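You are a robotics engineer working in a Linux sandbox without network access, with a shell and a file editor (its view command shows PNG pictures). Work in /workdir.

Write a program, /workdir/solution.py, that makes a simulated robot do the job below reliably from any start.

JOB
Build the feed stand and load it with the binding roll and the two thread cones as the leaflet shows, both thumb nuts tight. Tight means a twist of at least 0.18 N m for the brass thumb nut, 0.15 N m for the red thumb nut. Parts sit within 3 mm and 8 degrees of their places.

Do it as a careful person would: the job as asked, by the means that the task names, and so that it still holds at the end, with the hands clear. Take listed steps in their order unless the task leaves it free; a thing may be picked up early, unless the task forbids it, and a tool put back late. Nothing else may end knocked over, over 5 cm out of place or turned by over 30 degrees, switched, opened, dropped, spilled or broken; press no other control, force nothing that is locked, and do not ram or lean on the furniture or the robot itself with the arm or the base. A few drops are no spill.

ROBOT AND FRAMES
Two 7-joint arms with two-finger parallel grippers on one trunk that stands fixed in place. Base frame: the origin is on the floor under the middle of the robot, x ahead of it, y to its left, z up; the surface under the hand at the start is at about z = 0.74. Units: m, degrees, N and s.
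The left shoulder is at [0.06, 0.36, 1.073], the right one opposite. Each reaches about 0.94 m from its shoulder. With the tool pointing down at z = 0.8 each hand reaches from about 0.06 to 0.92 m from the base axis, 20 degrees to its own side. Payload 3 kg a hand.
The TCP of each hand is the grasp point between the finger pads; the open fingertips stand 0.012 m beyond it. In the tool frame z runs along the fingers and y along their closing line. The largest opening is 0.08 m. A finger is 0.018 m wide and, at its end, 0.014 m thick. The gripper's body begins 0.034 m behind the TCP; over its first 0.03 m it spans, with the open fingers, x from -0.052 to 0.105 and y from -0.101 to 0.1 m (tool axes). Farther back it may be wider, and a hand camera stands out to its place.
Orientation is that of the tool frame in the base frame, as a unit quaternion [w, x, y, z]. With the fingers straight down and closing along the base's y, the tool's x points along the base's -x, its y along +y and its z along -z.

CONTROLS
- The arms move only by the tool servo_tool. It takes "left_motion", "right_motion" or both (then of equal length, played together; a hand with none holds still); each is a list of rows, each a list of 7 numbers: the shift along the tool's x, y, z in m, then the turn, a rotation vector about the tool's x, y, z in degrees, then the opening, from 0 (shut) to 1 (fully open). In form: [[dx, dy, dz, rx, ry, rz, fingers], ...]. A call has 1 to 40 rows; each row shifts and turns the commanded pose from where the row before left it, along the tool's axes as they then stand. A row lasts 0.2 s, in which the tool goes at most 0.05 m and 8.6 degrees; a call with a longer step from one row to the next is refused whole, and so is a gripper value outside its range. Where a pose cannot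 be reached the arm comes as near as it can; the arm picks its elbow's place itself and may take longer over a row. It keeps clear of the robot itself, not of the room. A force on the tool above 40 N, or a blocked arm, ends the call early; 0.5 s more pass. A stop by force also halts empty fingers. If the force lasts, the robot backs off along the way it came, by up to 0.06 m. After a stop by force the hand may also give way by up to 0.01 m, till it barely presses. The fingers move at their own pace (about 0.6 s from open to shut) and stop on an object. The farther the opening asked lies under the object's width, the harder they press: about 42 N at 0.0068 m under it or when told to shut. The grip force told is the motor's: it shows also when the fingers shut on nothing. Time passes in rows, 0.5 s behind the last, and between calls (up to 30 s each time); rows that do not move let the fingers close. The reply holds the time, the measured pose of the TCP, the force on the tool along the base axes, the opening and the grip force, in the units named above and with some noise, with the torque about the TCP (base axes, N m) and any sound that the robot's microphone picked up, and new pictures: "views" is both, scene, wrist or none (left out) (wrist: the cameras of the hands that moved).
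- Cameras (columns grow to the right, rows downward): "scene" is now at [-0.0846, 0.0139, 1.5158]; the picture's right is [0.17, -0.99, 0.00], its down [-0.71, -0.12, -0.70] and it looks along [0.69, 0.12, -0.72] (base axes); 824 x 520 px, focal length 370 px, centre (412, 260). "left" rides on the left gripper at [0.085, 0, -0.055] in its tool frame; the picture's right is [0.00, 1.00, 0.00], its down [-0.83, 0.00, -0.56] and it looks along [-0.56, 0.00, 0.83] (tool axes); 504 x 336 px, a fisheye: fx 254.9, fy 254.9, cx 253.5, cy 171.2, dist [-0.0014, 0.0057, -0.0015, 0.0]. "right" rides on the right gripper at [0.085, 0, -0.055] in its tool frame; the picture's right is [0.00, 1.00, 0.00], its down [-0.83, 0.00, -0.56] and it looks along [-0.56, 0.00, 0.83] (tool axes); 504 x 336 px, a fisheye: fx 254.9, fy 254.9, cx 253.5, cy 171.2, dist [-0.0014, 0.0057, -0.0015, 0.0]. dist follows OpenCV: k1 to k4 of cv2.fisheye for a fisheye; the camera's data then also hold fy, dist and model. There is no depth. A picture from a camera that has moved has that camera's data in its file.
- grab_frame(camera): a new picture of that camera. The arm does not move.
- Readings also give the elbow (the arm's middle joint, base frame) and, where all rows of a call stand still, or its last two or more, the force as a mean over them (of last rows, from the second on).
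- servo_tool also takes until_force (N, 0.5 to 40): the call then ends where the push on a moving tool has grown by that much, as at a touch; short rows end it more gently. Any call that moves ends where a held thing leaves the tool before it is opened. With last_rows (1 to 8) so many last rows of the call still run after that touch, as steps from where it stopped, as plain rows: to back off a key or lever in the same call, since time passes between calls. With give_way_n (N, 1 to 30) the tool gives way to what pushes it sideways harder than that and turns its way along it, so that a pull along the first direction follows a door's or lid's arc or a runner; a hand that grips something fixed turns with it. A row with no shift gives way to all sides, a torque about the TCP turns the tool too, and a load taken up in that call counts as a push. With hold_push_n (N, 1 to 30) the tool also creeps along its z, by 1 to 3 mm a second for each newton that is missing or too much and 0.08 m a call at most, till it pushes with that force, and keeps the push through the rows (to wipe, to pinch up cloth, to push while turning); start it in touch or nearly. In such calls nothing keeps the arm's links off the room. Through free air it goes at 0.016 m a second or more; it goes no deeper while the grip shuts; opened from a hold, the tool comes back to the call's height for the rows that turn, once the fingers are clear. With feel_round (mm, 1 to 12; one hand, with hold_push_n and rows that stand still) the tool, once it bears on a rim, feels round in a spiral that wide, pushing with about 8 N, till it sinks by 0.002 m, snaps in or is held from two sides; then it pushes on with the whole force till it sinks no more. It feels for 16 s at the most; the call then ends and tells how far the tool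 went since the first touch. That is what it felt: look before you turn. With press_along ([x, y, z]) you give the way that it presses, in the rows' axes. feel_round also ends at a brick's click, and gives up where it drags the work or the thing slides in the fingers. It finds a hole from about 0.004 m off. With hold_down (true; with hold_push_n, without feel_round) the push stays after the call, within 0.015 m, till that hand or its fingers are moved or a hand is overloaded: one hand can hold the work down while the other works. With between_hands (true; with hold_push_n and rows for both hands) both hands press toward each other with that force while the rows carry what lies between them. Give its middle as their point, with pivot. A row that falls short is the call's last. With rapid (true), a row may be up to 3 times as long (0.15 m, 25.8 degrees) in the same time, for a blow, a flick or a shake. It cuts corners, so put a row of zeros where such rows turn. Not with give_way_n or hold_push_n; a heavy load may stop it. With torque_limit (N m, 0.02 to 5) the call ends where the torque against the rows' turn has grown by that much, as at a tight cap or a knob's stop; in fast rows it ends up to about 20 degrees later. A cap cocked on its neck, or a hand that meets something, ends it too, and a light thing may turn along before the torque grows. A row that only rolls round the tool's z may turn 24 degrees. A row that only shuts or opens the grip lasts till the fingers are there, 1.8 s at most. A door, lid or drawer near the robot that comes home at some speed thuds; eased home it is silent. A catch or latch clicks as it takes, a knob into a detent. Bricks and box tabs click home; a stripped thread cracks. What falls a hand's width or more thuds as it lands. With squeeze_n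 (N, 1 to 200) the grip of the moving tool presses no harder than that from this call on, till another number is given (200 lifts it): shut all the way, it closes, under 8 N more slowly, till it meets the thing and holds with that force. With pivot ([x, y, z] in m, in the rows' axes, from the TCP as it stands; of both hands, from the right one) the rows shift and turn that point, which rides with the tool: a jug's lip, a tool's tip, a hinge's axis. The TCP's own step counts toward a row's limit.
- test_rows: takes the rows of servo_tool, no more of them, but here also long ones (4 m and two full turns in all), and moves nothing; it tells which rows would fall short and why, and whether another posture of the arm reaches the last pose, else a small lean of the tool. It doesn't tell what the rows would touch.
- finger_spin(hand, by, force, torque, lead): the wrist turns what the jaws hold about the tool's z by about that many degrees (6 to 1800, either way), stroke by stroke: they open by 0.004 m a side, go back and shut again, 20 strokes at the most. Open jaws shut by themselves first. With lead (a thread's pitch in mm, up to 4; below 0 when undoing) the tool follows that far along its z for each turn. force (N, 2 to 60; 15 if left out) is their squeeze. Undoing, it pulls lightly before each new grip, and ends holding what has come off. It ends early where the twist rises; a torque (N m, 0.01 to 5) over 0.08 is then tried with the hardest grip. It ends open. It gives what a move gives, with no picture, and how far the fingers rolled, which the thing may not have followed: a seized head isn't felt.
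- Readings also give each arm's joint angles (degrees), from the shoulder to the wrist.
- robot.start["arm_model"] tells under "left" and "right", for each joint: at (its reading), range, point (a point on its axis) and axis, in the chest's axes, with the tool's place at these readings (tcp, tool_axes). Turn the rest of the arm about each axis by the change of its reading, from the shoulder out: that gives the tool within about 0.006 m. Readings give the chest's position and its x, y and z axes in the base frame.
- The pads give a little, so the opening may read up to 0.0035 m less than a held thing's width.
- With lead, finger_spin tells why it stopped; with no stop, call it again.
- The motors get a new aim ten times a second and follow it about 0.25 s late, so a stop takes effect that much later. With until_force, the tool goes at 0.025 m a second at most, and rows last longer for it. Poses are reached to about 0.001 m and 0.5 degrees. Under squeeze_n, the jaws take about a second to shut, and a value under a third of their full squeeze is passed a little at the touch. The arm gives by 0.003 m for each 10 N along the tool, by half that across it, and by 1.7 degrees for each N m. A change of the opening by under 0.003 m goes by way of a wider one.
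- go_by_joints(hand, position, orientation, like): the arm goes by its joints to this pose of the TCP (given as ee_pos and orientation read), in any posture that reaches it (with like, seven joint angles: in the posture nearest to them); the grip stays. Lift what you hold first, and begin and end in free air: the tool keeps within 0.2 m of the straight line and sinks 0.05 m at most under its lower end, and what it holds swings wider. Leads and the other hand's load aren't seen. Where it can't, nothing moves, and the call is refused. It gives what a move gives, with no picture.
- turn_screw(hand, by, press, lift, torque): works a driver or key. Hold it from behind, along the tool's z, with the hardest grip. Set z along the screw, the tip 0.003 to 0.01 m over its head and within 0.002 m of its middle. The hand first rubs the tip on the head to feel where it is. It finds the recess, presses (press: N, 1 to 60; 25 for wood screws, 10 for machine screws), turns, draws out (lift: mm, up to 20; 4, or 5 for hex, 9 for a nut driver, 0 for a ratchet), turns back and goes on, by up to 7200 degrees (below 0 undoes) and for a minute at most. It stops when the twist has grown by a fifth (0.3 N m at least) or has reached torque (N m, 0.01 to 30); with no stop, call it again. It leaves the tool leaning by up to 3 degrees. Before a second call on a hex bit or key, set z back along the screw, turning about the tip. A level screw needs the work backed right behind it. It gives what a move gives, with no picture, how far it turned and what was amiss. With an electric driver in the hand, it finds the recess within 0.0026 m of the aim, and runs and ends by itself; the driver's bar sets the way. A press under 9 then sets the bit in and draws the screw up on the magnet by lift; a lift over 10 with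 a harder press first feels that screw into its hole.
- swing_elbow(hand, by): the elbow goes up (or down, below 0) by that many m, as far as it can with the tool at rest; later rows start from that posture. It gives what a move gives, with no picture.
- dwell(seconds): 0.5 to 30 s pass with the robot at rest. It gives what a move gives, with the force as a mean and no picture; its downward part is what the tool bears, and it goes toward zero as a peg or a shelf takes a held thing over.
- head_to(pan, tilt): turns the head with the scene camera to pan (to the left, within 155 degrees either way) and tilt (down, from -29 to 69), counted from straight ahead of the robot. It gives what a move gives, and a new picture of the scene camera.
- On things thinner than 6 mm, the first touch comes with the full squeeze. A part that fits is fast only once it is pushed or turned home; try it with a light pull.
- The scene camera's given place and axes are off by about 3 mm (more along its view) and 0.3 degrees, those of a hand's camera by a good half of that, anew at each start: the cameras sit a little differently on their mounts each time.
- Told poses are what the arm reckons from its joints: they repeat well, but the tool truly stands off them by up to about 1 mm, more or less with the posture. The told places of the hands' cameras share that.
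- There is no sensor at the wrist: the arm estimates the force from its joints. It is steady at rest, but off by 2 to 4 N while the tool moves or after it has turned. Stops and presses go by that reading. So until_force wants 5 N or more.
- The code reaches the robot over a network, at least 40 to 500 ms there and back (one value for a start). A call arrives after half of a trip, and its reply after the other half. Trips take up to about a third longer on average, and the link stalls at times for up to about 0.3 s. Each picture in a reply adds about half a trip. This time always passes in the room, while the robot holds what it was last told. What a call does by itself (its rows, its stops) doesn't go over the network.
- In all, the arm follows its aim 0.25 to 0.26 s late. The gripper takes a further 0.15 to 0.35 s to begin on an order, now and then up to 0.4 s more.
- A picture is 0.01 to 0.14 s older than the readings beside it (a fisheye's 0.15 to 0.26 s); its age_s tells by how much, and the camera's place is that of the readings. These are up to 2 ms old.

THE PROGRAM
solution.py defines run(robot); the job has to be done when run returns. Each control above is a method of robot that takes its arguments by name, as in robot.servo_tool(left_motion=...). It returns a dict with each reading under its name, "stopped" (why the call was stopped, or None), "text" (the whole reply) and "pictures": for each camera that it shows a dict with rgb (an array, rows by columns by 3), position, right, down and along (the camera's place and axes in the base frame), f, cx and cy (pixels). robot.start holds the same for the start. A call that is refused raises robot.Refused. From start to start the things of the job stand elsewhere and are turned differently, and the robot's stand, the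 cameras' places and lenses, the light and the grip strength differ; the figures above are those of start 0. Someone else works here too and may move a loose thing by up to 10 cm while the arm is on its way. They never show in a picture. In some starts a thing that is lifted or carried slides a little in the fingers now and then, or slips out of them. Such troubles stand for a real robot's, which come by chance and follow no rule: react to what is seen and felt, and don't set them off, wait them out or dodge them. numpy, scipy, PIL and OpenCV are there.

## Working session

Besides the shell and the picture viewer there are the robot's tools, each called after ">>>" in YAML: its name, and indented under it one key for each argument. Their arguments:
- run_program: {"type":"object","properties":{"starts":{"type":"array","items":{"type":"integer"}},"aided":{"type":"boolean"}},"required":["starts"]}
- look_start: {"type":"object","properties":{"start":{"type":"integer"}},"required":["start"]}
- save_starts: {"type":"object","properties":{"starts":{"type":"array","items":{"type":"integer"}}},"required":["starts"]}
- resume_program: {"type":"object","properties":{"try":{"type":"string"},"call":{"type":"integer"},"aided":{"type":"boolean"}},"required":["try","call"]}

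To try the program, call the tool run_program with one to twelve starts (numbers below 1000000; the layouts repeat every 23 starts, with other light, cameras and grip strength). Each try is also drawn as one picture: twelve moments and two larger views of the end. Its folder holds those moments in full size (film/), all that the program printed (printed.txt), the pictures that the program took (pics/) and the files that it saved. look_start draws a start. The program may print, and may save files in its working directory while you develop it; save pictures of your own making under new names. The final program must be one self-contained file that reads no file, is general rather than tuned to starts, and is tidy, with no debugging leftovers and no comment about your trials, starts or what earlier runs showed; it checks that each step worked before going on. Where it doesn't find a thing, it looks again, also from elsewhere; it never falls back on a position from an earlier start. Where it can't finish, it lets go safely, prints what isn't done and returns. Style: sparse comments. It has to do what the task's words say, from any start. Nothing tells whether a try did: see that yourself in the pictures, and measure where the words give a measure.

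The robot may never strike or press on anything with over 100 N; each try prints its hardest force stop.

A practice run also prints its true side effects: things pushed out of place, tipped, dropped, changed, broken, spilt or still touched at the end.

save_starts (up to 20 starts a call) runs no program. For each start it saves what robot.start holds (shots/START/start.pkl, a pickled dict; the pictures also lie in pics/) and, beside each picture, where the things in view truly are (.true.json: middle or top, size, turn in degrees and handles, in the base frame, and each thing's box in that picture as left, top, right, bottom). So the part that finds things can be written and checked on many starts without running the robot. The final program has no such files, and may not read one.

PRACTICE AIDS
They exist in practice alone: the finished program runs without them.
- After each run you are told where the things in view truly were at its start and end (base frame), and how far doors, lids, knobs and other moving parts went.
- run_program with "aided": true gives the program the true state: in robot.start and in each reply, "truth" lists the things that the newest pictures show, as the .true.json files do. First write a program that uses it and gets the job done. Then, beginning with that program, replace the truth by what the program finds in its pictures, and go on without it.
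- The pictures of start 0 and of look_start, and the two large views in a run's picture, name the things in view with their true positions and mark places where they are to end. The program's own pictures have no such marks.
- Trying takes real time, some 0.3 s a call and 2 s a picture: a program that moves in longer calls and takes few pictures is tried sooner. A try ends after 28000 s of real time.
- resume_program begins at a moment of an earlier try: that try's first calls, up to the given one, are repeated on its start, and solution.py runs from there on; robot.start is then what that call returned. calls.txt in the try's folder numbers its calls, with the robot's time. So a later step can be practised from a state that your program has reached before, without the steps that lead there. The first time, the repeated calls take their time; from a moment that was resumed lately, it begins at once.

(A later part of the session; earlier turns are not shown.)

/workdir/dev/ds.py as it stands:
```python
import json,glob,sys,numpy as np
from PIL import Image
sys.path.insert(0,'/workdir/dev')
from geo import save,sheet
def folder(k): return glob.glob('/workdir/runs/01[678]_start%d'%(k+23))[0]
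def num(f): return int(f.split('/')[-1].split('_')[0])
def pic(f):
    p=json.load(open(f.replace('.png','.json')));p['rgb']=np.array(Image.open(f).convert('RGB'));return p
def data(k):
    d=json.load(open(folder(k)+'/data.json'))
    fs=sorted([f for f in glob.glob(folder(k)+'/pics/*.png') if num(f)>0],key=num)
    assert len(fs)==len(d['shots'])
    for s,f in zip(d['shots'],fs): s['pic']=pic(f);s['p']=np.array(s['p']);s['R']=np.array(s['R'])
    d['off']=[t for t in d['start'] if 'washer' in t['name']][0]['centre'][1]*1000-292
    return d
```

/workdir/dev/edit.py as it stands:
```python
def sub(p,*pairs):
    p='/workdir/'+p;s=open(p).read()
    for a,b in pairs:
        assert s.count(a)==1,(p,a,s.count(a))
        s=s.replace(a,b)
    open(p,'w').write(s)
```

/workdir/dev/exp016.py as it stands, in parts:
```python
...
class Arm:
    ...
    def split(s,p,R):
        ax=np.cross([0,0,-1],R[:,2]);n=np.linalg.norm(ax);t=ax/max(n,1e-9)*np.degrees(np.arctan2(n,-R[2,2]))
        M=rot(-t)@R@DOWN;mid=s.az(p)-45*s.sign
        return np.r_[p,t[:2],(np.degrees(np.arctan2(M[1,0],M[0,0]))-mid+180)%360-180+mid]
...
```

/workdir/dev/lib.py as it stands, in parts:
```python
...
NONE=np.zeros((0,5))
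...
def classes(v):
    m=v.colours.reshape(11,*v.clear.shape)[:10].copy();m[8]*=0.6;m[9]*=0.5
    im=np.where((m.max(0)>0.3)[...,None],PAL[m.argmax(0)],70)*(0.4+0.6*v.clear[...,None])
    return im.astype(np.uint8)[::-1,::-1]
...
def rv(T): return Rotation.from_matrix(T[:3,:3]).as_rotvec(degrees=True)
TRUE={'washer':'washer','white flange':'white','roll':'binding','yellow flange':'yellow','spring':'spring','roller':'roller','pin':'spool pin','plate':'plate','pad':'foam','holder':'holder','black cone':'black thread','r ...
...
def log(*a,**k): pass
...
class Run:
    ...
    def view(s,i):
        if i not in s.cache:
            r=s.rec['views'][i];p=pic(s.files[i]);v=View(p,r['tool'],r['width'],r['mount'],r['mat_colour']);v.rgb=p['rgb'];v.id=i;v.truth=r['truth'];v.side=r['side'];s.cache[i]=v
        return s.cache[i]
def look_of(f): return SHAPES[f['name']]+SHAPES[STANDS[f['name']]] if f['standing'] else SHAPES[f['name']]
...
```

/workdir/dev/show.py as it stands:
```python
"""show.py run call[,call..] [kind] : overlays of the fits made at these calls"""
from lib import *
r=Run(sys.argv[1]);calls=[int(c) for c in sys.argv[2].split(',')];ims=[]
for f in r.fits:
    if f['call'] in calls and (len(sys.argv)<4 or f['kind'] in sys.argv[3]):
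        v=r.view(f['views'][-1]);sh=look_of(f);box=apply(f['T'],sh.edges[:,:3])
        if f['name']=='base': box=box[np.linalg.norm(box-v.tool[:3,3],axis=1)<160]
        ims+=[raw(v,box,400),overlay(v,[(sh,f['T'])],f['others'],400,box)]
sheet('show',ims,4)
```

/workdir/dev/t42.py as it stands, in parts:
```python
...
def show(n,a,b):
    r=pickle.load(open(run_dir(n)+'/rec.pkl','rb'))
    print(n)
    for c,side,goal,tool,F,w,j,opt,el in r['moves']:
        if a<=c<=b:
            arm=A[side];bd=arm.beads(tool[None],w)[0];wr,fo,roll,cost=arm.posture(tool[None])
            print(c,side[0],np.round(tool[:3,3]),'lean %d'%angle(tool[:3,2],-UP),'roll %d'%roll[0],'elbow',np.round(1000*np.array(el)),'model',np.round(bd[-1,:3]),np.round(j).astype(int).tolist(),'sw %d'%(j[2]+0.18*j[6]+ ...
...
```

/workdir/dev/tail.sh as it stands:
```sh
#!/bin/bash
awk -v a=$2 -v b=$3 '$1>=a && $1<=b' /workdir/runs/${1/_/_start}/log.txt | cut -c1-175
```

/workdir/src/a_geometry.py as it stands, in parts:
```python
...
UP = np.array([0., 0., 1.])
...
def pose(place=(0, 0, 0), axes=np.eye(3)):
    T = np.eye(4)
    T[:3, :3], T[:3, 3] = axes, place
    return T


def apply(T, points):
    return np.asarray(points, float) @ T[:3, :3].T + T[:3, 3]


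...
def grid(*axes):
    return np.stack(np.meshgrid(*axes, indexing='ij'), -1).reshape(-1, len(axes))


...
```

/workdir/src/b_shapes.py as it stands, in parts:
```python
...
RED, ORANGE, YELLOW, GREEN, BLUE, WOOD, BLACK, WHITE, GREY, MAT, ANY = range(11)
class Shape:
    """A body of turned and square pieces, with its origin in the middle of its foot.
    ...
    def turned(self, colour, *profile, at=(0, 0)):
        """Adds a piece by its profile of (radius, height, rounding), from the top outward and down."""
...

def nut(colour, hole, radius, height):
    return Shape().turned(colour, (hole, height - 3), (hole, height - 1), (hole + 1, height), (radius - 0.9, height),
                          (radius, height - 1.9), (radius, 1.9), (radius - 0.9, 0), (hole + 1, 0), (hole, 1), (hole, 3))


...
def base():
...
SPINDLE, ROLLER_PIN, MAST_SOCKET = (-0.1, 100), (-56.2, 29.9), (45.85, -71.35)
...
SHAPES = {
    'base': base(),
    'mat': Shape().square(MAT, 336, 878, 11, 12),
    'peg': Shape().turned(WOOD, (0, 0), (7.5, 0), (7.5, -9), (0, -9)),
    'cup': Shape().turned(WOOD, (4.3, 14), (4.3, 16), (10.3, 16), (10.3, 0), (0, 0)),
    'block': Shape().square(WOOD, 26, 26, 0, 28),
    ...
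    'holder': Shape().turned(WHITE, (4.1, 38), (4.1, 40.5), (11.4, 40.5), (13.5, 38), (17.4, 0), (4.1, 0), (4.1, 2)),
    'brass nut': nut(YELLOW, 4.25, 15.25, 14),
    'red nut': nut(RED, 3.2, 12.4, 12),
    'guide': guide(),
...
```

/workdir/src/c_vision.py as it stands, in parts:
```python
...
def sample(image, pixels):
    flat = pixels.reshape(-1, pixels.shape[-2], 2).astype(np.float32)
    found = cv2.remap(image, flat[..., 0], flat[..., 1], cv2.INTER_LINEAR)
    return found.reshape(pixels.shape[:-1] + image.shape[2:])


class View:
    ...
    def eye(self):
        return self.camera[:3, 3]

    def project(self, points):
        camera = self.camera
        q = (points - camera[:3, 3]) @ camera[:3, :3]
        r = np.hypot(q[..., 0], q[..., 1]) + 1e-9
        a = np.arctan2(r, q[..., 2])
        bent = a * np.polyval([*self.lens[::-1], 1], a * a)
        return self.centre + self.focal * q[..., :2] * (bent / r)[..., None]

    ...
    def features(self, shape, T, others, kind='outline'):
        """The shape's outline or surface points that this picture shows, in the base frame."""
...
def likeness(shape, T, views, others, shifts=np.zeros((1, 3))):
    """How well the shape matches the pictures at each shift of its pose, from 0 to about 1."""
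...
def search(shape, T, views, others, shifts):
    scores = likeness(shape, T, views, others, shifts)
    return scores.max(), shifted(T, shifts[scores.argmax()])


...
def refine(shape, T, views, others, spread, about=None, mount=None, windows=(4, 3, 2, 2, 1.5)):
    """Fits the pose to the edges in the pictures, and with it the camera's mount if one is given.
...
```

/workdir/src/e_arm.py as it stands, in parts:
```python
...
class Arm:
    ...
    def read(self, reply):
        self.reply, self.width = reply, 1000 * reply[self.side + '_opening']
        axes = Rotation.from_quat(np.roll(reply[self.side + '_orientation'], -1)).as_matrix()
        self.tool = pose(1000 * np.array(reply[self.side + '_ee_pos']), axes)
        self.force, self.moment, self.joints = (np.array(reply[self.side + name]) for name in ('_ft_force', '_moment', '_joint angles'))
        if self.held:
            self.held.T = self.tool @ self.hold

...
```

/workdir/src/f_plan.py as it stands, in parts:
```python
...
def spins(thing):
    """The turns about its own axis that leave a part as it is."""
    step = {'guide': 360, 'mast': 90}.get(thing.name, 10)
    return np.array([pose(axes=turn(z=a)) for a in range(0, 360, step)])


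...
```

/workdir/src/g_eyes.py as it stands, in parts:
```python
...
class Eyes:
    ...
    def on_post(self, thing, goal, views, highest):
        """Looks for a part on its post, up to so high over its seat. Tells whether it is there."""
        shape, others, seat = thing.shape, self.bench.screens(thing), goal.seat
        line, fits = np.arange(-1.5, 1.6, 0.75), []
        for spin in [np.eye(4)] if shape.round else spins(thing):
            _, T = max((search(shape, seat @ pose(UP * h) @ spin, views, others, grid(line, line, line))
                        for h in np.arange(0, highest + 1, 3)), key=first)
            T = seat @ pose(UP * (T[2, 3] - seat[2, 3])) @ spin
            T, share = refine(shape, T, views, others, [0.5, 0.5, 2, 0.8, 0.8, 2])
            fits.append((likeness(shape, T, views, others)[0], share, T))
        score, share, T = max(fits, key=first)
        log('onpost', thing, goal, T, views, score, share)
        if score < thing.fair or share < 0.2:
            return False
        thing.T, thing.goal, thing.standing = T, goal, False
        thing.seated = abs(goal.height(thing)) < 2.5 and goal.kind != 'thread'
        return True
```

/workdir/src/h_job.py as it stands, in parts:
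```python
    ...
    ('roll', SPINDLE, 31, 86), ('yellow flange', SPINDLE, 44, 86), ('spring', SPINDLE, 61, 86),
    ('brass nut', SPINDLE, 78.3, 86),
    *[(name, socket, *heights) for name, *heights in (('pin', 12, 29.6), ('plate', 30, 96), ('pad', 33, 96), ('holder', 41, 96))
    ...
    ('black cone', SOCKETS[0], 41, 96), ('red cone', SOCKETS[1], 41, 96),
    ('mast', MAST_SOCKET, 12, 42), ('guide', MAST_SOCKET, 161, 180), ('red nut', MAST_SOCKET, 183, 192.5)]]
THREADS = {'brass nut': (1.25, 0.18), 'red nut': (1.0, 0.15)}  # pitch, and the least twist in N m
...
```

```bash
cd /workdir/dev && cat > e1.py <<'E'
from edit import sub
sub('src/b_shapes.py',
("""def nut(colour, hole, radius, height):
    return Shape().turned(colour, (hole, height - 3), (hole, height - 1), (hole + 1, height), (radius - 0.9, height),
                          (radius, height - 1.9), (radius, 1.9), (radius - 0.9, 0), (hole + 1, 0), (hole, 1), (hole, 3))
""","""def nut(colour, hole, radius, ridges, margin):
    return Shape().turned(colour, (hole, 12.3), (hole, 14.3), (hole + 1, 15.3), (radius, 15.3), (ridges, 15.3 - margin),
                          (ridges, margin), (radius, 0), (hole + 1, 0), (hole, 1), (hole, 3))
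"""),
("nut(YELLOW, 4.25, 15.25, 14)","nut(YELLOW, 4.3, 14.45, 15.3, 2.6)"),
("nut(RED, 3.2, 12.4, 12)","nut(RED, 3.2, 11.45, 12.65, 3.2)"))
sub('src/g_eyes.py',
("""        line, fits = np.arange(-1.5, 1.6, 0.75), []
        for spin in [np.eye(4)] if shape.round else spins(thing):
            _, T = max((search(shape, seat @ pose(UP * h) @ spin, views, others, grid(line, line, line))
                        for h in np.arange(0, highest + 1, 3)), key=first)
            T = seat @ pose(UP * (T[2, 3] - seat[2, 3])) @ spin
            T, share = refine(shape, T, views, others, [0.5, 0.5, 2, 0.8, 0.8, 2])
            fits.append((likeness(shape, T, views, others)[0], share, T))
        score, share, T = max(fits, key=first)
""","""        line = np.arange(-1.5, 1.6, 0.75)
        _, T = max((search(shape, seat @ pose(UP * h), views, others, grid(line, line, line))
                    for h in np.arange(0, highest + 1, 3)), key=first)
        T, share = refine(shape, seat @ pose(UP * (T[2, 3] - seat[2, 3])), views, others, [0.5, 0.5, 2, 0.8, 0.8, 2])
        score = likeness(shape, T, views, others)[0]
"""))
sub('src/h_job.py',("('brass nut', SPINDLE, 78.3, 86)","('brass nut', SPINDLE, 76.9, 85)"),
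("('guide', MAST_SOCKET, 161, 180), ('red nut', MAST_SOCKET, 183, 192.5)","('guide', MAST_SOCKET, 162, 180), ('red nut', MAST_SOCKET, 184.2, 192)"))
E
python e1.py; cat > t44.py <<'E'
from lib import *
# refit the nut on its post with the new shapes
for n in ('023_1','023_3','023_5','023_16','023_6','023_2'):
    r=Run(n);base=None;out={}
    for f in r.fits:
        if f['kind']=='host' and f['name']=='base': base=f['T']
        if f['kind']=='onpost' and ('nut' in f['name'] or f['name']=='guide') and f['score']>0.5 and f['call']<540:
            sh=SHAPES[f['name']];vs=[r.view(i) for i in f['views']];line=np.arange(-1.5,1.6,.75)
            foot={'brass nut':76.9,'red nut':184.2,'guide':162}[f['name']]
            seat=f['T'].copy();seat[2,3]=base[2,3]+foot
            _,T=max((search(sh,seat@pose(UP*h),vs,f['others'],grid(line,line,line)) for h in np.arange(0,12,3)),key=first)
            T,share=refine(sh,seat@pose(UP*(T[2,3]-seat[2,3])),vs,f['others'],[.5,.5,2,.8,.8,2])
            out.setdefault(f['name'],[]).append('%.1f(%.2f)'%(T[2,3]-seat[2,3],likeness(sh,T,vs,f['others'])[0]))
    print(n,'base z %.1f'%base[2,3])
    for k,v in out.items(): print('   ',k,*v)
E
OMP_NUM_THREADS=1 python t44.py
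```

```text
023_1 base z 751.8
    brass nut 5.1(0.76) 2.4(0.74) 0.3(0.71) 0.1(0.74) 0.5(0.69)
    guide 1.4(0.96)
    red nut 5.6(0.94) 3.0(0.93) 0.8(0.93) 0.6(0.93) -0.3(0.92) -0.5(0.92) -0.3(0.92)
023_3 base z 753.3
    brass nut 4.9(0.78) 2.4(0.75) 0.2(0.70) -0.0(0.72) 0.3(0.69)
    guide 3.2(0.60)
    red nut 5.8(0.92) 3.7(0.93) 1.9(0.92) 1.9(0.91)
023_5 base z 751.9
    brass nut 5.1(0.81) 2.5(0.79) 0.2(0.76) -0.1(0.73) -0.2(0.82) -0.1(0.75)
    guide 0.2(0.99)
    red nut 5.7(0.82) 3.7(0.80) 1.5(0.77) 1.6(0.76) 1.6(0.77) 1.8(0.76)
023_16 base z 751.0
    brass nut 5.2(0.77) 2.9(0.76) 0.1(0.75) 0.2(0.73) 0.5(0.71)
    guide 2.7(0.82)
    red nut 6.5(0.98)
023_6 base z 749.4
    brass nut 4.8(0.79) 2.5(0.79) -0.2(0.75) -0.3(0.73) 0.2(0.75)
023_2 base z 753.0
    brass nut 5.0(0.74) 2.5(0.75) 0.0(0.75) -0.1(0.74) -0.2(0.75)
```

```bash
cd /workdir/dev && cat > t45.py <<'E'
from lib import *
# calibration with the base's height fixed or free: effect on the parts' heights
for n in sys.argv[1:]:
    r=Run(n);ids=sorted(r.rec['views']);L=open(r.dir+'/log.txt').read().split('\n')
    cal=[int(l.split()[0]) for l in L if 'calibrated' in l]
    b0=[f for f in r.fits if f['name']=='base'][0]['before']
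    for sz in (1,0.02):
        res=[];T=b0.copy();lo=0;txt=''
        for side,c in zip(('left','right'),cal):
            vs=[r.view(i) for i in ids if lo<i<=c and r.rec['views'][i]['side']==side][-9:];lo=c
            m=np.eye(4)
            for i in ids:
                if r.rec['views'][i]['side']==side: r.rec['views'][i]['mount']=m
            for v in r.cache.values():
                if v.side==side: v.mount=m
            if sz<1: T[2,3]=752
            T,share=refine(SHAPES['base'],T,vs,NONE,[5,5,sz,.1,.1,2],mount=m,windows=(8,6,4,3,2,2,1.5,1.5))
            txt+=' %s base %s mount %s %s sh %.3f'%(side[0],np.round(T[:3,3],1),np.round(m[:3,3],1),np.round(rv(m),2),share)
        for f in r.fits:
            if f['kind']=='inspect' and len(f['views'])==2 and f['name'] in TRUE and f['call']<330 and f['score']>.6 and f['name']!='pin':
                vs=[r.view(i) for i in f['views']];sh=look_of(f)
                Q,_=refine(sh,f['T'],vs,f['others'],[2,2,1.1,.4,.4,3]);mid=apply(Q,UP*SHAPES[f['name']].height/2)
                e=min((1000*np.array(t['centre'])-mid for t in vs[-1].truth if TRUE[f['name']] in t['name']),key=np.linalg.norm)
                res.append(np.r_[e,vs[0].side=='left'])
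        res=np.array(res);hz=[]
        for f in r.fits:
            if f['kind']=='host' and f['name']=='base' and f['call']<330:
                hz.append(refine(SHAPES['base'],f['T'],[r.view(i) for i in f['views']],f['others'],[1.5,1.5,.8,.1,.1,.3],windows=(4,3,2,1.5))[0][2,3])
        print(n,sz,txt,'\n     err left',np.round(res[res[:,3]==1,:3].mean(0),1),'right',np.round(res[res[:,3]==0,:3].mean(0),1) if (res[:,3]==0).any() else '','host z %.1f sd %.1f'%(np.mean(hz),np.std(hz)))
E
export OMP_NUM_THREADS=1; (python t45.py 023_2 023_3 023_5 > /tmp/a 2>&1 & python t45.py 023_0 023_1 023_16 023_6 > /tmp/b 2>&1; wait); cat /tmp/a /tmp/b
```

```text
023_2 1  l base [696.2  10.2 753.2] mount [-0.2 -0.9 -0.2] [-0.02 -0.    0.01] sh 0.827 r base [695.2  10.  753.2] mount [-0.2  1.   1.7] [ 0.03 -0.05 -0.1 ] sh 0.803 
     err left [-0.5 -0.7 -1.6] right [ 0.  -0.  -1.4] host z 753.4 sd 0.3
023_2 0.02  l base [696.2  10.2 752. ] mount [-0.2 -1.5  0.8] [-0.01 -0.    0.01] sh 0.827 r base [695.2  10.  752. ] mount [-0.2  0.4  2.7] [ 0.03 -0.05 -0.1 ] sh 0.802 
     err left [-0.5 -0.7 -0.5] right [-0.  -0.  -0.3] host z 752.5 sd 0.3
023_3 1  l base [695.6 110.1 753.1] mount [-0.1  1.4  1.9] [-0.01 -0.06 -0.01] sh 0.811 r base [695.5 110.1 752.8] mount [ 1.4  0.4 -0.7] [ 0.15  0.05 -0.1 ] sh 0.825 
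     err left [-0.3  0.  -1.6] right [-0.   0.2 -0.9] host z 752.9 sd 0.3
023_3 0.02  l base [695.6 110.1 752. ] mount [-0.1  0.8  2.8] [-0.01 -0.06 -0.02] sh 0.810 r base [695.5 110.1 752. ] mount [ 1.4  0.  -0.1] [ 0.15  0.05 -0.1 ] sh 0.828 
     err left [-0.3  0.  -0.6] right [-0.1  0.2 -0.2] host z 752.1 sd 0.4
023_5 1  l base [695.3  60.2 751.1] mount [-0.4 -0.8 -1.9] [ 0.2   0.01 -0.06] sh 0.814 r base [695.3  59.9 751.6] mount [-0.4  0.8  3.5] [0.05 0.01 0.19] sh 0.759 
     err left [ 0.  -0.2  0.3] right [-0.1  0.2  0.2] host z 751.2 sd 0.3
023_5 0.02  l base [695.3  60.2 752. ] mount [-0.4 -0.4 -2.6] [ 0.2   0.01 -0.06] sh 0.814 r base [695.3  59.9 752. ] mount [-0.4  1.   3.1] [0.05 0.01 0.19] sh 0.761 
     err left [ 0.  -0.1 -0.5] right [-0.1  0.2 -0.2] host z 751.8 sd 0.3
023_0 1  l base [695.5  60.2 751.9] mount [0.7 0.8 1.4] [ 0.01  0.06 -0.18] sh 0.837 r base [695.   59.9 751.7] mount [ 0.4 -1.2 -2.4] [-0.03  0.13 -0.18] sh 0.763 
     err left [-0.1 -0.1 -0.2] right [0.4 0.  0.2] host z 751.8 sd 0.3
023_0 0.02  l base [695.5  60.2 752. ] mount [0.7 0.9 1.2] [ 0.01  0.06 -0.18] sh 0.836 r base [695.   59.9 752. ] mount [ 0.4 -1.  -2.6] [-0.03  0.13 -0.18] sh 0.764 
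     err left [-0.1 -0.1 -0.3] right [ 0.4  0.  -0.1] host z 752.0 sd 0.3
023_1 1  l base [695.   59.8 752.6] mount [0.6 1.8 3.4] [-0.02 -0.08 -0.05] sh 0.723 r base [695.2  60.2 752. ] mount [-0.9  0.5 -2.6] [ 0.12  0.02 -0.14] sh 0.771 
     err left [ 0.1  0.2 -1.1] right [ 0.   0.  -0.2] host z 752.4 sd 0.4
023_1 0.02  l base [695.   59.8 752. ] mount [0.6 1.4 3.9] [-0.02 -0.08 -0.05] sh 0.721 r base [695.2  60.2 752. ] mount [-0.9  0.5 -2.6] [ 0.11  0.02 -0.14] sh 0.770 
     err left [ 0.1  0.2 -0.6] right [ 0.   0.  -0.2] host z 752.1 sd 0.3
023_16 1  l base [694.8 110.1 751.4] mount [-1.7  0.4  1. ] [-0.1  -0.19  0.03] sh 0.790 r base [695.1 110.4 751.4] mount [ 1.  -2.1 -2.8] [-0.   -0.04  0.17] sh 0.821 
     err left [0.1 0.3 0. ] right [-0.1 -0.1  0.5] host z 751.3 sd 0.3
023_16 0.02  l base [694.8 110.1 752. ] mount [-1.7  0.7  0.6] [-0.1  -0.19  0.03] sh 0.790 r base [695.1 110.4 752. ] mount [ 1.  -1.7 -3.3] [-0.   -0.04  0.17] sh 0.822 
     err left [ 0.1  0.3 -0.5] right [-0.1 -0.1 -0.1] host z 751.7 sd 0.3
023_6 1  l base [695.1  10.3 749.5] mount [0.6 1.  1. ] [ 0.05 -0.09  0.  ] sh 0.804 r base [695.4   9.8 749.5] mount [0.1 0.6 0.9] [-0.05  0.02  0.13] sh 0.830 
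     err left [ 0.3 -0.1  2. ] right [-0.4  0.1  2.2] host z 749.6 sd 0.4
023_6 0.02  l base [695.1  10.3 752. ] mount [ 0.6  2.3 -1.1] [ 0.04 -0.09  0.  ] sh 0.802 r base [695.4   9.8 752. ] mount [ 0.1  2.  -1.1] [-0.06  0.02  0.13] sh 0.831 
     err left [ 0.2 -0.1 -0.4] right [-0.1  0.2 -0.1] host z 751.3 sd 0.9
```

```bash
cd /workdir && grep -B4 -A3 "does not sit" runs/023_start{1,5}/log.txt | cut -d: -f2- | sed 's/^runs[^ ]*//' | cut -c1-150; cd dev; ./tail.sh 023_0 325 365; python show.py 023_0 $(grep "inspect holder" ../runs/023_start0/log.txt | awk '$1>335{print $1}' | head -6 | paste -sd,) inspect
```

```text
 300   665   AIM pad true miss [0.49, 2.02] tool [-2.07, 0.22] believed [0.74, 1.26] tilt 1
 301   668   entry left 0.5 F [-0.7, -1.8, -0.1] z 848.5 
 303   670   down left 0.6 F [0.6, -0.8, -0.3] z 815.8 
 306   675   onpost pad [-0.4, 0.0, 3.1] t0.9 score 0.93 share 0.68 TRUE-est [-0.3, 0.9, -1.5] tilt 0
 306   675 TROUBLE the pad does not sit in its place
 311   690   onpost pad [-0.3, 0.4, 2.5] t1.2 score 1.06 share 0.74 TRUE-est [-0.4, 0.6, -0.8] tilt 0
 311   690 PLAN holder holder right cost 0.1 pitch 0 from [554.0, 27.0, 752.0] 
 312   693   inspect holder [0.1, -0.4, 0.6] [0.1, 0.6, 0.0] score 0.78 share 0.17 TRUE-est [0.4, 0.8, -1.4] tilt 0
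--
 398   998   host base [0.1, 0.4, 0.2] [-0.0, 0.0, 0.1] share 0.86 at [693.9, 62.0, 751.5] t0.1
 400  1003   entry left 1.3 F [1.2, 0.6, 0.0] z 946.7 
 402  1007   down left 0.6 F [-0.7, -0.9, 1.8] z 921.1 
 405  1012   onpost mast [-0.5, 0.0, 2.5] t0.5 score 0.56 share 0.66 
 405  1012 TROUBLE the mast does not sit in its place
 410  1027   onpost mast [-0.2, 0.1, 0.6] t0.2 score 0.56 share 0.62 
 410  1027 PLAN guide guide left cost 2.0 pitch 9 from [863.0, 182.0, 762.0] 
 412  1038   inspect guide [0.3, 0.8, 0.7] [-0.2, -1.1, 0.3] score 0.85 share 0.21 
 325   713   inspect holder [0.0, -0.6, 0.8] [-0.0, 0.0, 0.0] score 0.70 share 0.13 TRUE-est [0.7, 0.3, -0.3] tilt 0
 328   718   grip w 29.4 (29.0) F [0.2, 0.2, -1.0] 19.9
 330   723   hold firm [-0.0, 0.3, -0.0] [-0.1, -0.1, 0.0] slid [-1.9, 0.8, 1.9] [-0.4, 5.6, 0.0] [-0.0, 0.0]  TRUE-est [0.2, 0.2, -0.6] tilt 0
 330   723   host base [-0.2, 0.1, -0.0] [-0.0, 0.0, 0.0] share 0.84 at [694.0, 61.2, 751.8] t0.0
 330   723   host pin [-0.2, 0.1, 0.0] [-0.0, -0.2, -0.0] share 0.79 at [675.7, 38.8, 763.9] t0.5
 332   724   AIM holder true miss [0.32, 0.53] tool [-0.61, -0.02] believed [0.53, -0.78] tilt 1
 333   727   entry left 0.9 F [-0.3, -0.1, -0.1] z 873.1 
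 335   730   down left 1.5 F [-0.2, 0.4, 1.2] z 825.1 
 338   735   onpost holder [0.4, 0.1, 1.1] t0.5 score 0.60 share 0.43 TRUE-est [0.8, 1.4, -1.2] tilt 0
 338   735 PLAN holder holder right cost 6.1 pitch 45 from [843.0, -391.0, 756.0] 
 340   743   inspect holder [-1.3, 0.9, 0.5] [-0.3, -0.2, 1.5] score 0.45 share 0.01 TRUE-est [0.0, 0.2, 0.2] tilt 96
 343   754   onpost holder [-0.0, -0.0, -1.5] t0.8 score 0.00 share 0.00 TRUE-est [0.6, 99.4, 2.0] tilt 0
 343   754 found holder 0.92 [840.4, -389.8, 756.5] t95 False
 343   754 PLAN holder holder right cost 6.2 pitch 52 from [840.0, -390.0, 757.0] 
 344   760   inspect holder [1.2, 0.2, 0.3] [0.7, 0.0, -0.6] score 0.45 share 0.01 TRUE-est [-0.6, -0.5, 0.5] tilt 96
 347   771   onpost holder [-0.0, -0.0, -1.5] t0.8 score 0.00 share 0.00 TRUE-est [0.6, 99.4, 2.0] tilt 0
 347   771 found holder 0.93 [840.3, -390.1, 756.5] t95 False
 347   771 PLAN holder holder right cost 6.2 pitch 52 from [840.0, -390.0, 756.0] 
 348   778   inspect holder [4.8, 3.4, -2.3] [-3.0, 0.1, 2.4] score 0.45 share 0.02 TRUE-est [-5.0, -3.1, 1.8] tilt 96
 351   789   onpost holder [-0.0, -0.0, -1.5] t0.8 score 0.00 share 0.00 TRUE-est [0.6, 99.4, 2.0] tilt 0
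 351   789 found holder 0.93 [840.3, -389.9, 756.5] t95 False
 351   789 PLAN holder holder right cost 6.2 pitch 52 from [840.0, -390.0, 757.0] 
 352   795   inspect holder [1.1, -0.0, 0.5] [1.1, 0.0, -0.7] score 0.44 share 0.01 TRUE-est [-0.3, -0.3, 0.5] tilt 96
 355   807   onpost holder [0.0, 0.1, 4.5] t0.8 score 0.00 share 0.04 TRUE-est [0.6, 99.4, -4.0] tilt 0
 355   807 found holder 0.93 [840.3, -389.8, 756.5] t95 False
 355   807 PLAN holder holder right cost 6.2 pitch 52 from [840.0, -390.0, 757.0] 
 356   813   inspect holder [1.2, -0.1, 0.2] [0.3, 0.0, -0.4] score 0.45 share -0.01 TRUE-est [-0.4, -0.2, 0.5] tilt 96
```

View /workdir/pics/show.png

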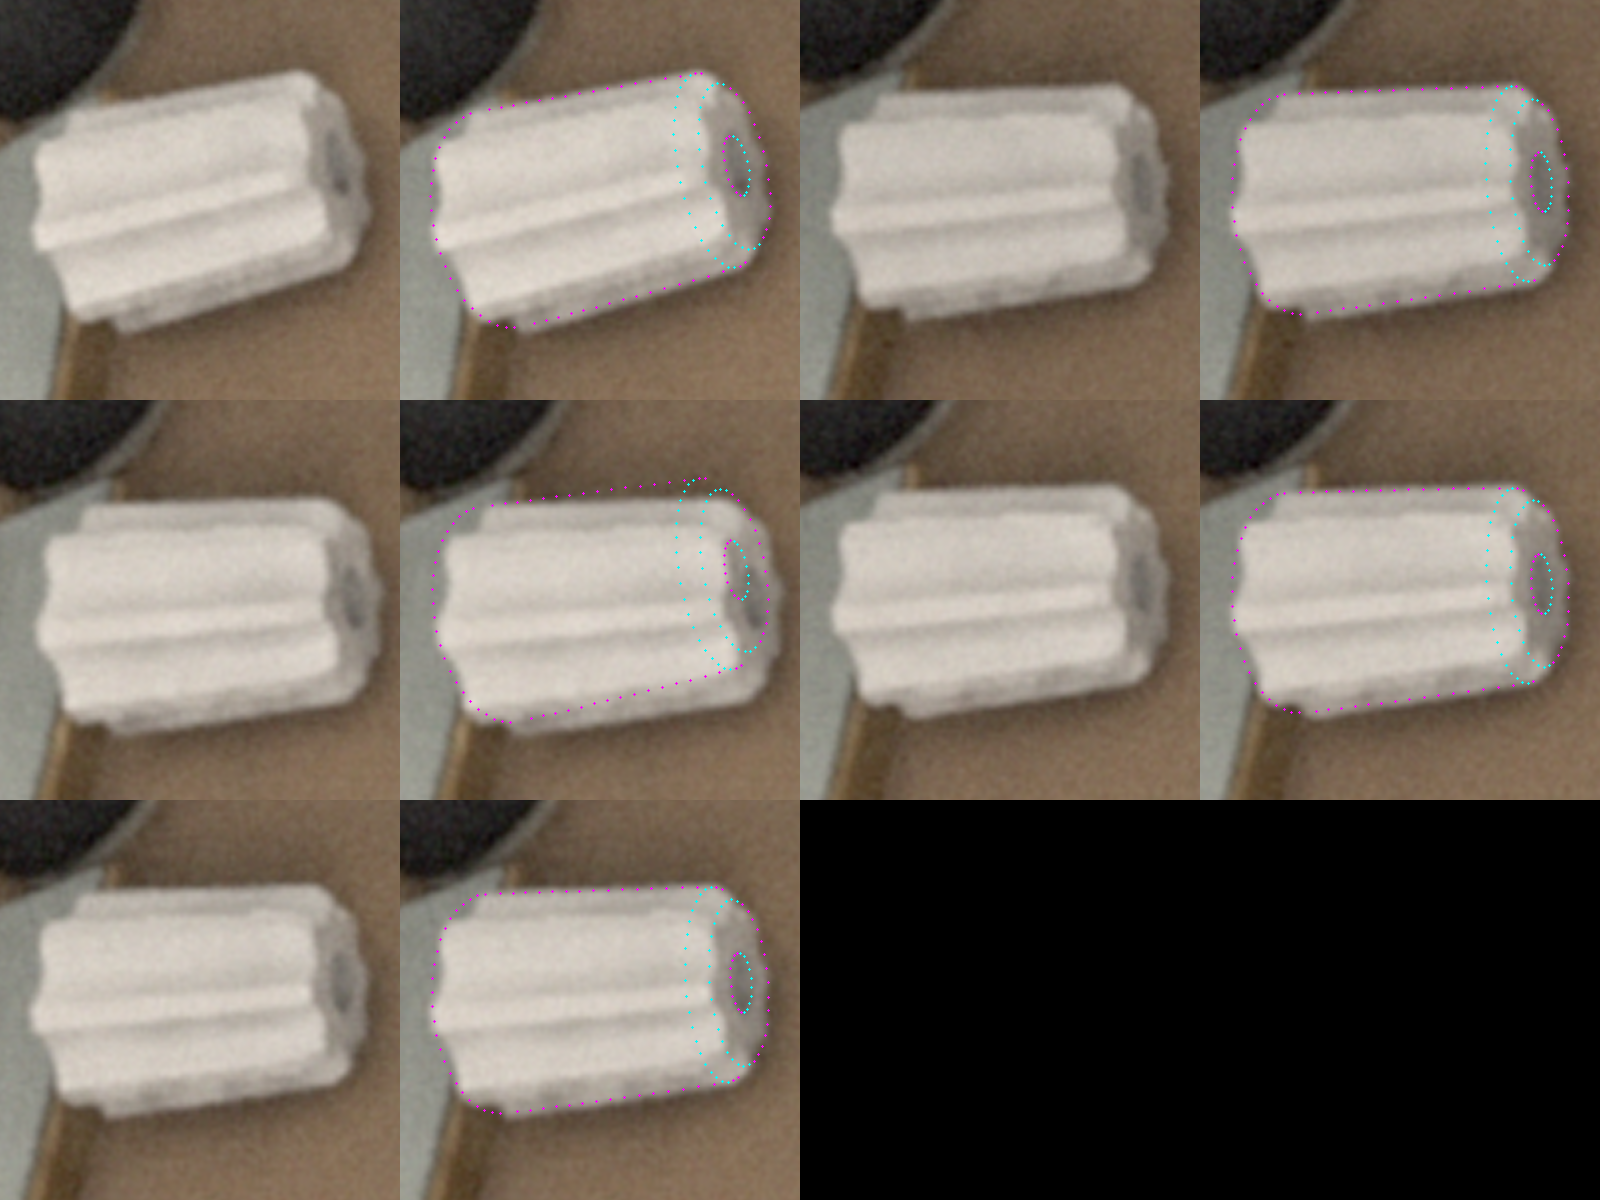

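```bash
cd /workdir/dev && cat > t46.py <<'E'
from lib import *
r=Run('023_0');ims=[]
for c in (340,343,342):
    v=r.view(c);print(c,np.round(v.mat_colour,2))
    ims+=[v.rgb[::-1,::-1].astype(np.uint8),classes(v)]
    f=[f for f in r.fits if f['call']==340][0]
    sk,_=v.features(SHAPES['holder'],f['T'],NONE,'surface');px=v.project(sk[:,:3]);L=np.log(sample(v.image,px[None])[0]);print(np.round(np.c_[L[:,0]-L[:,1],L[:,2]-L[:,1],L.max(1)].T,2))
cv2.imwrite('/workdir/pics/show.png',np.vstack([np.hstack(ims[k:k+2]) for k in (0,2,4)])[...,::-1])
E
python t46.py
```

```text
340 [4.96 4.96 4.88]
[[ 0.12  0.1   0.08  0.08  0.09  0.08  0.07  0.06  0.09  0.07  0.08  0.09
   0.05  0.06  0.06  0.05  0.07  0.06  0.05  0.06  0.05  0.08  0.06  0.06
   0.06  0.06  0.07]
 [-0.03 -0.01 -0.06 -0.02 -0.   -0.01 -0.   -0.02  0.01 -0.01 -0.02 -0.
   0.01  0.03  0.02  0.02  0.    0.02  0.01  0.01  0.01 -0.01  0.01  0.02
   0.02  0.02 -0.01]
 [-0.35 -0.23 -0.22 -0.08 -0.06 -0.03  0.07 -0.11  0.06 -0.1  -0.16 -0.24
   0.26  0.38  0.31  0.41  0.03  0.13  0.39  0.4   0.38  0.03  0.22  0.39
   0.41  0.41  0.06]]
343 [4.87 4.88 4.8 ]
[[ 0.15  0.08  0.07  0.07  0.07  0.07  0.05  0.06  0.05  0.06  0.1   0.06
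   0.06  0.06  0.07]
 [-0.04  0.   -0.01  0.02  0.01 -0.03 -0.    0.01  0.01  0.02 -0.06  0.01
   0.    0.01  0.01]
 [-0.09  0.18  0.2   0.4   0.42 -0.26  0.22  0.11  0.51  0.47 -0.41  0.15
   0.1   0.5   0.46]]
342 [4.91 4.92 4.84]
[[ 0.11  0.08  0.07  0.09  0.08  0.09  0.05  0.06  0.05  0.07  0.12  0.06
   0.05  0.05  0.07]
 [-0.02  0.    0.01  0.01 -0.01 -0.01  0.01  0.03  0.02  0.03 -0.01  0.01
   0.02  0.02  0.03]
 [ 0.16  0.25  0.39  0.37  0.38  0.09  0.28  0.48  0.48  0.47  0.05  0.29
   0.5   0.51  0.45]]
```

View /workdir/pics/show.png

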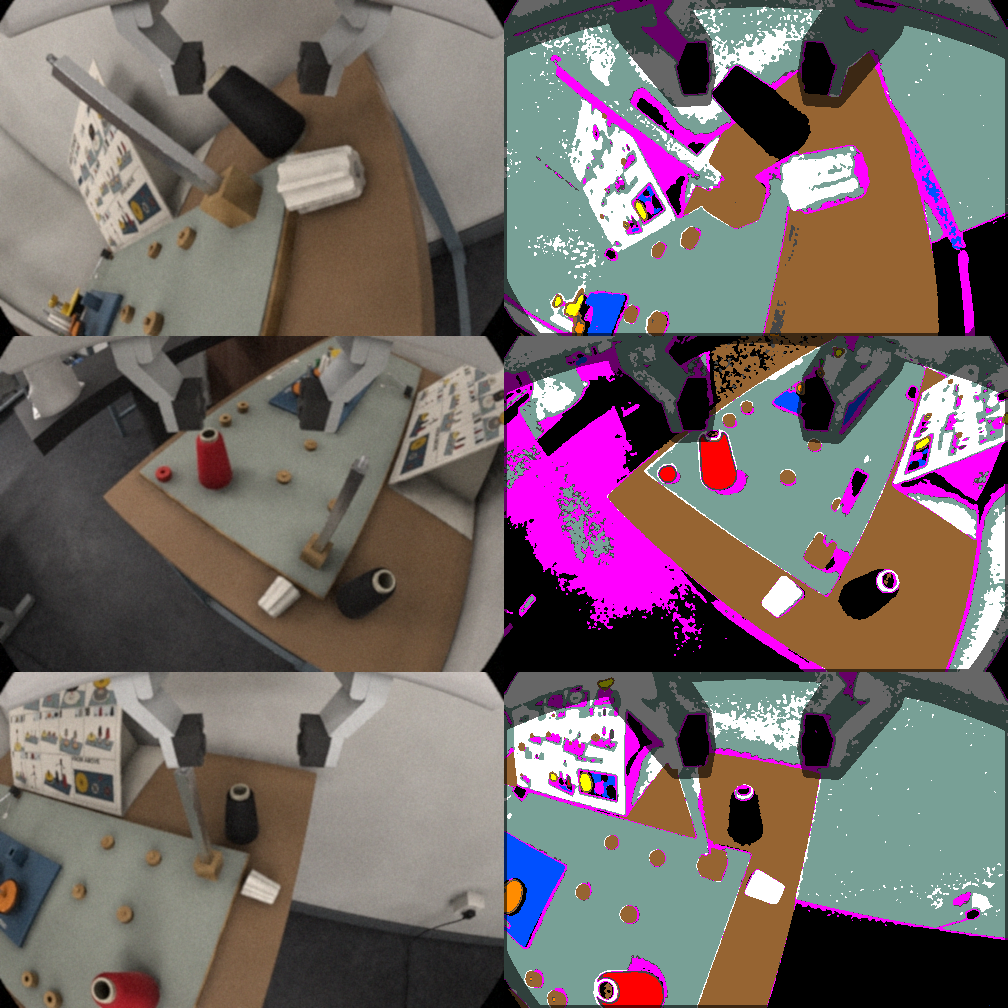

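```bash
cd /workdir/dev && cat > t47.py <<'E'
from lib import *
out={}
for n in ('023_0','023_1','023_3','023_5','023_16','023_2','023_6'):
    r=Run(n)
    for f in r.fits:
        if f['name'] in ('holder','white flange') and f['kind'] in ('inspect','onpost') and f['score']>0.3:
            out.setdefault((f['name'],f['kind']),[]).append(likeness(look_of(f),f['T'],[r.view(i) for i in f['views']],f['others'])[0])
for k,v in out.items(): print(k,len(v),'mean %.2f'%np.mean(v),np.round(sorted(v)[:9],2))
E
export OMP_NUM_THREADS=1; python t47.py; for r in 0.055 0.045 0.035; do sed -i "s/plain = (near(0, 0, [0-9.]*)/plain = (near(0, 0, $r)/" ../src/c_vision.py; echo $r; python t47.py; done
```

```text
('white flange', 'inspect') 22 mean 0.77 [0.72 0.72 0.73 0.73 0.74 0.74 0.75 0.75 0.75]
('white flange', 'onpost') 7 mean 0.70 [0.61 0.66 0.67 0.68 0.68 0.78 0.79]
('holder', 'inspect') 31 mean 0.72 [0.44 0.45 0.45 0.45 0.45 0.64 0.66 0.67 0.68]
('holder', 'onpost') 13 mean 0.66 [0.52 0.55 0.6  0.6  0.61 0.61 0.66 0.67 0.67]
0.055
('white flange', 'inspect') 22 mean 0.80 [0.74 0.74 0.75 0.75 0.75 0.76 0.77 0.77 0.77]
('white flange', 'onpost') 7 mean 0.75 [0.66 0.7  0.73 0.74 0.75 0.8  0.84]
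('holder', 'inspect') 31 mean 0.75 [0.47 0.47 0.47 0.5  0.5  0.68 0.71 0.71 0.72]
('holder', 'onpost') 13 mean 0.70 [0.53 0.57 0.62 0.63 0.64 0.66 0.72 0.72 0.73]
0.045
('white flange', 'inspect') 22 mean 0.90 [0.86 0.86 0.86 0.87 0.87 0.88 0.88 0.89 0.89]
('white flange', 'onpost') 7 mean 0.83 [0.78 0.78 0.79 0.83 0.84 0.88 0.88]
('holder', 'inspect') 31 mean 0.77 [0.54 0.56 0.56 0.58 0.63 0.69 0.72 0.72 0.73]
('holder', 'onpost') 13 mean 0.73 [0.56 0.62 0.63 0.66 0.69 0.73 0.74 0.76 0.76]
0.035
('white flange', 'inspect') 22 mean 0.90 [0.86 0.86 0.87 0.87 0.88 0.88 0.89 0.89 0.89]
('white flange', 'onpost') 7 mean 0.83 [0.78 0.78 0.79 0.83 0.84 0.88 0.88]
('holder', 'inspect') 31 mean 0.79 [0.59 0.69 0.7  0.7  0.71 0.71 0.72 0.72 0.73]
('holder', 'onpost') 13 mean 0.72 [0.55 0.6  0.63 0.66 0.69 0.73 0.74 0.76 0.76]
```

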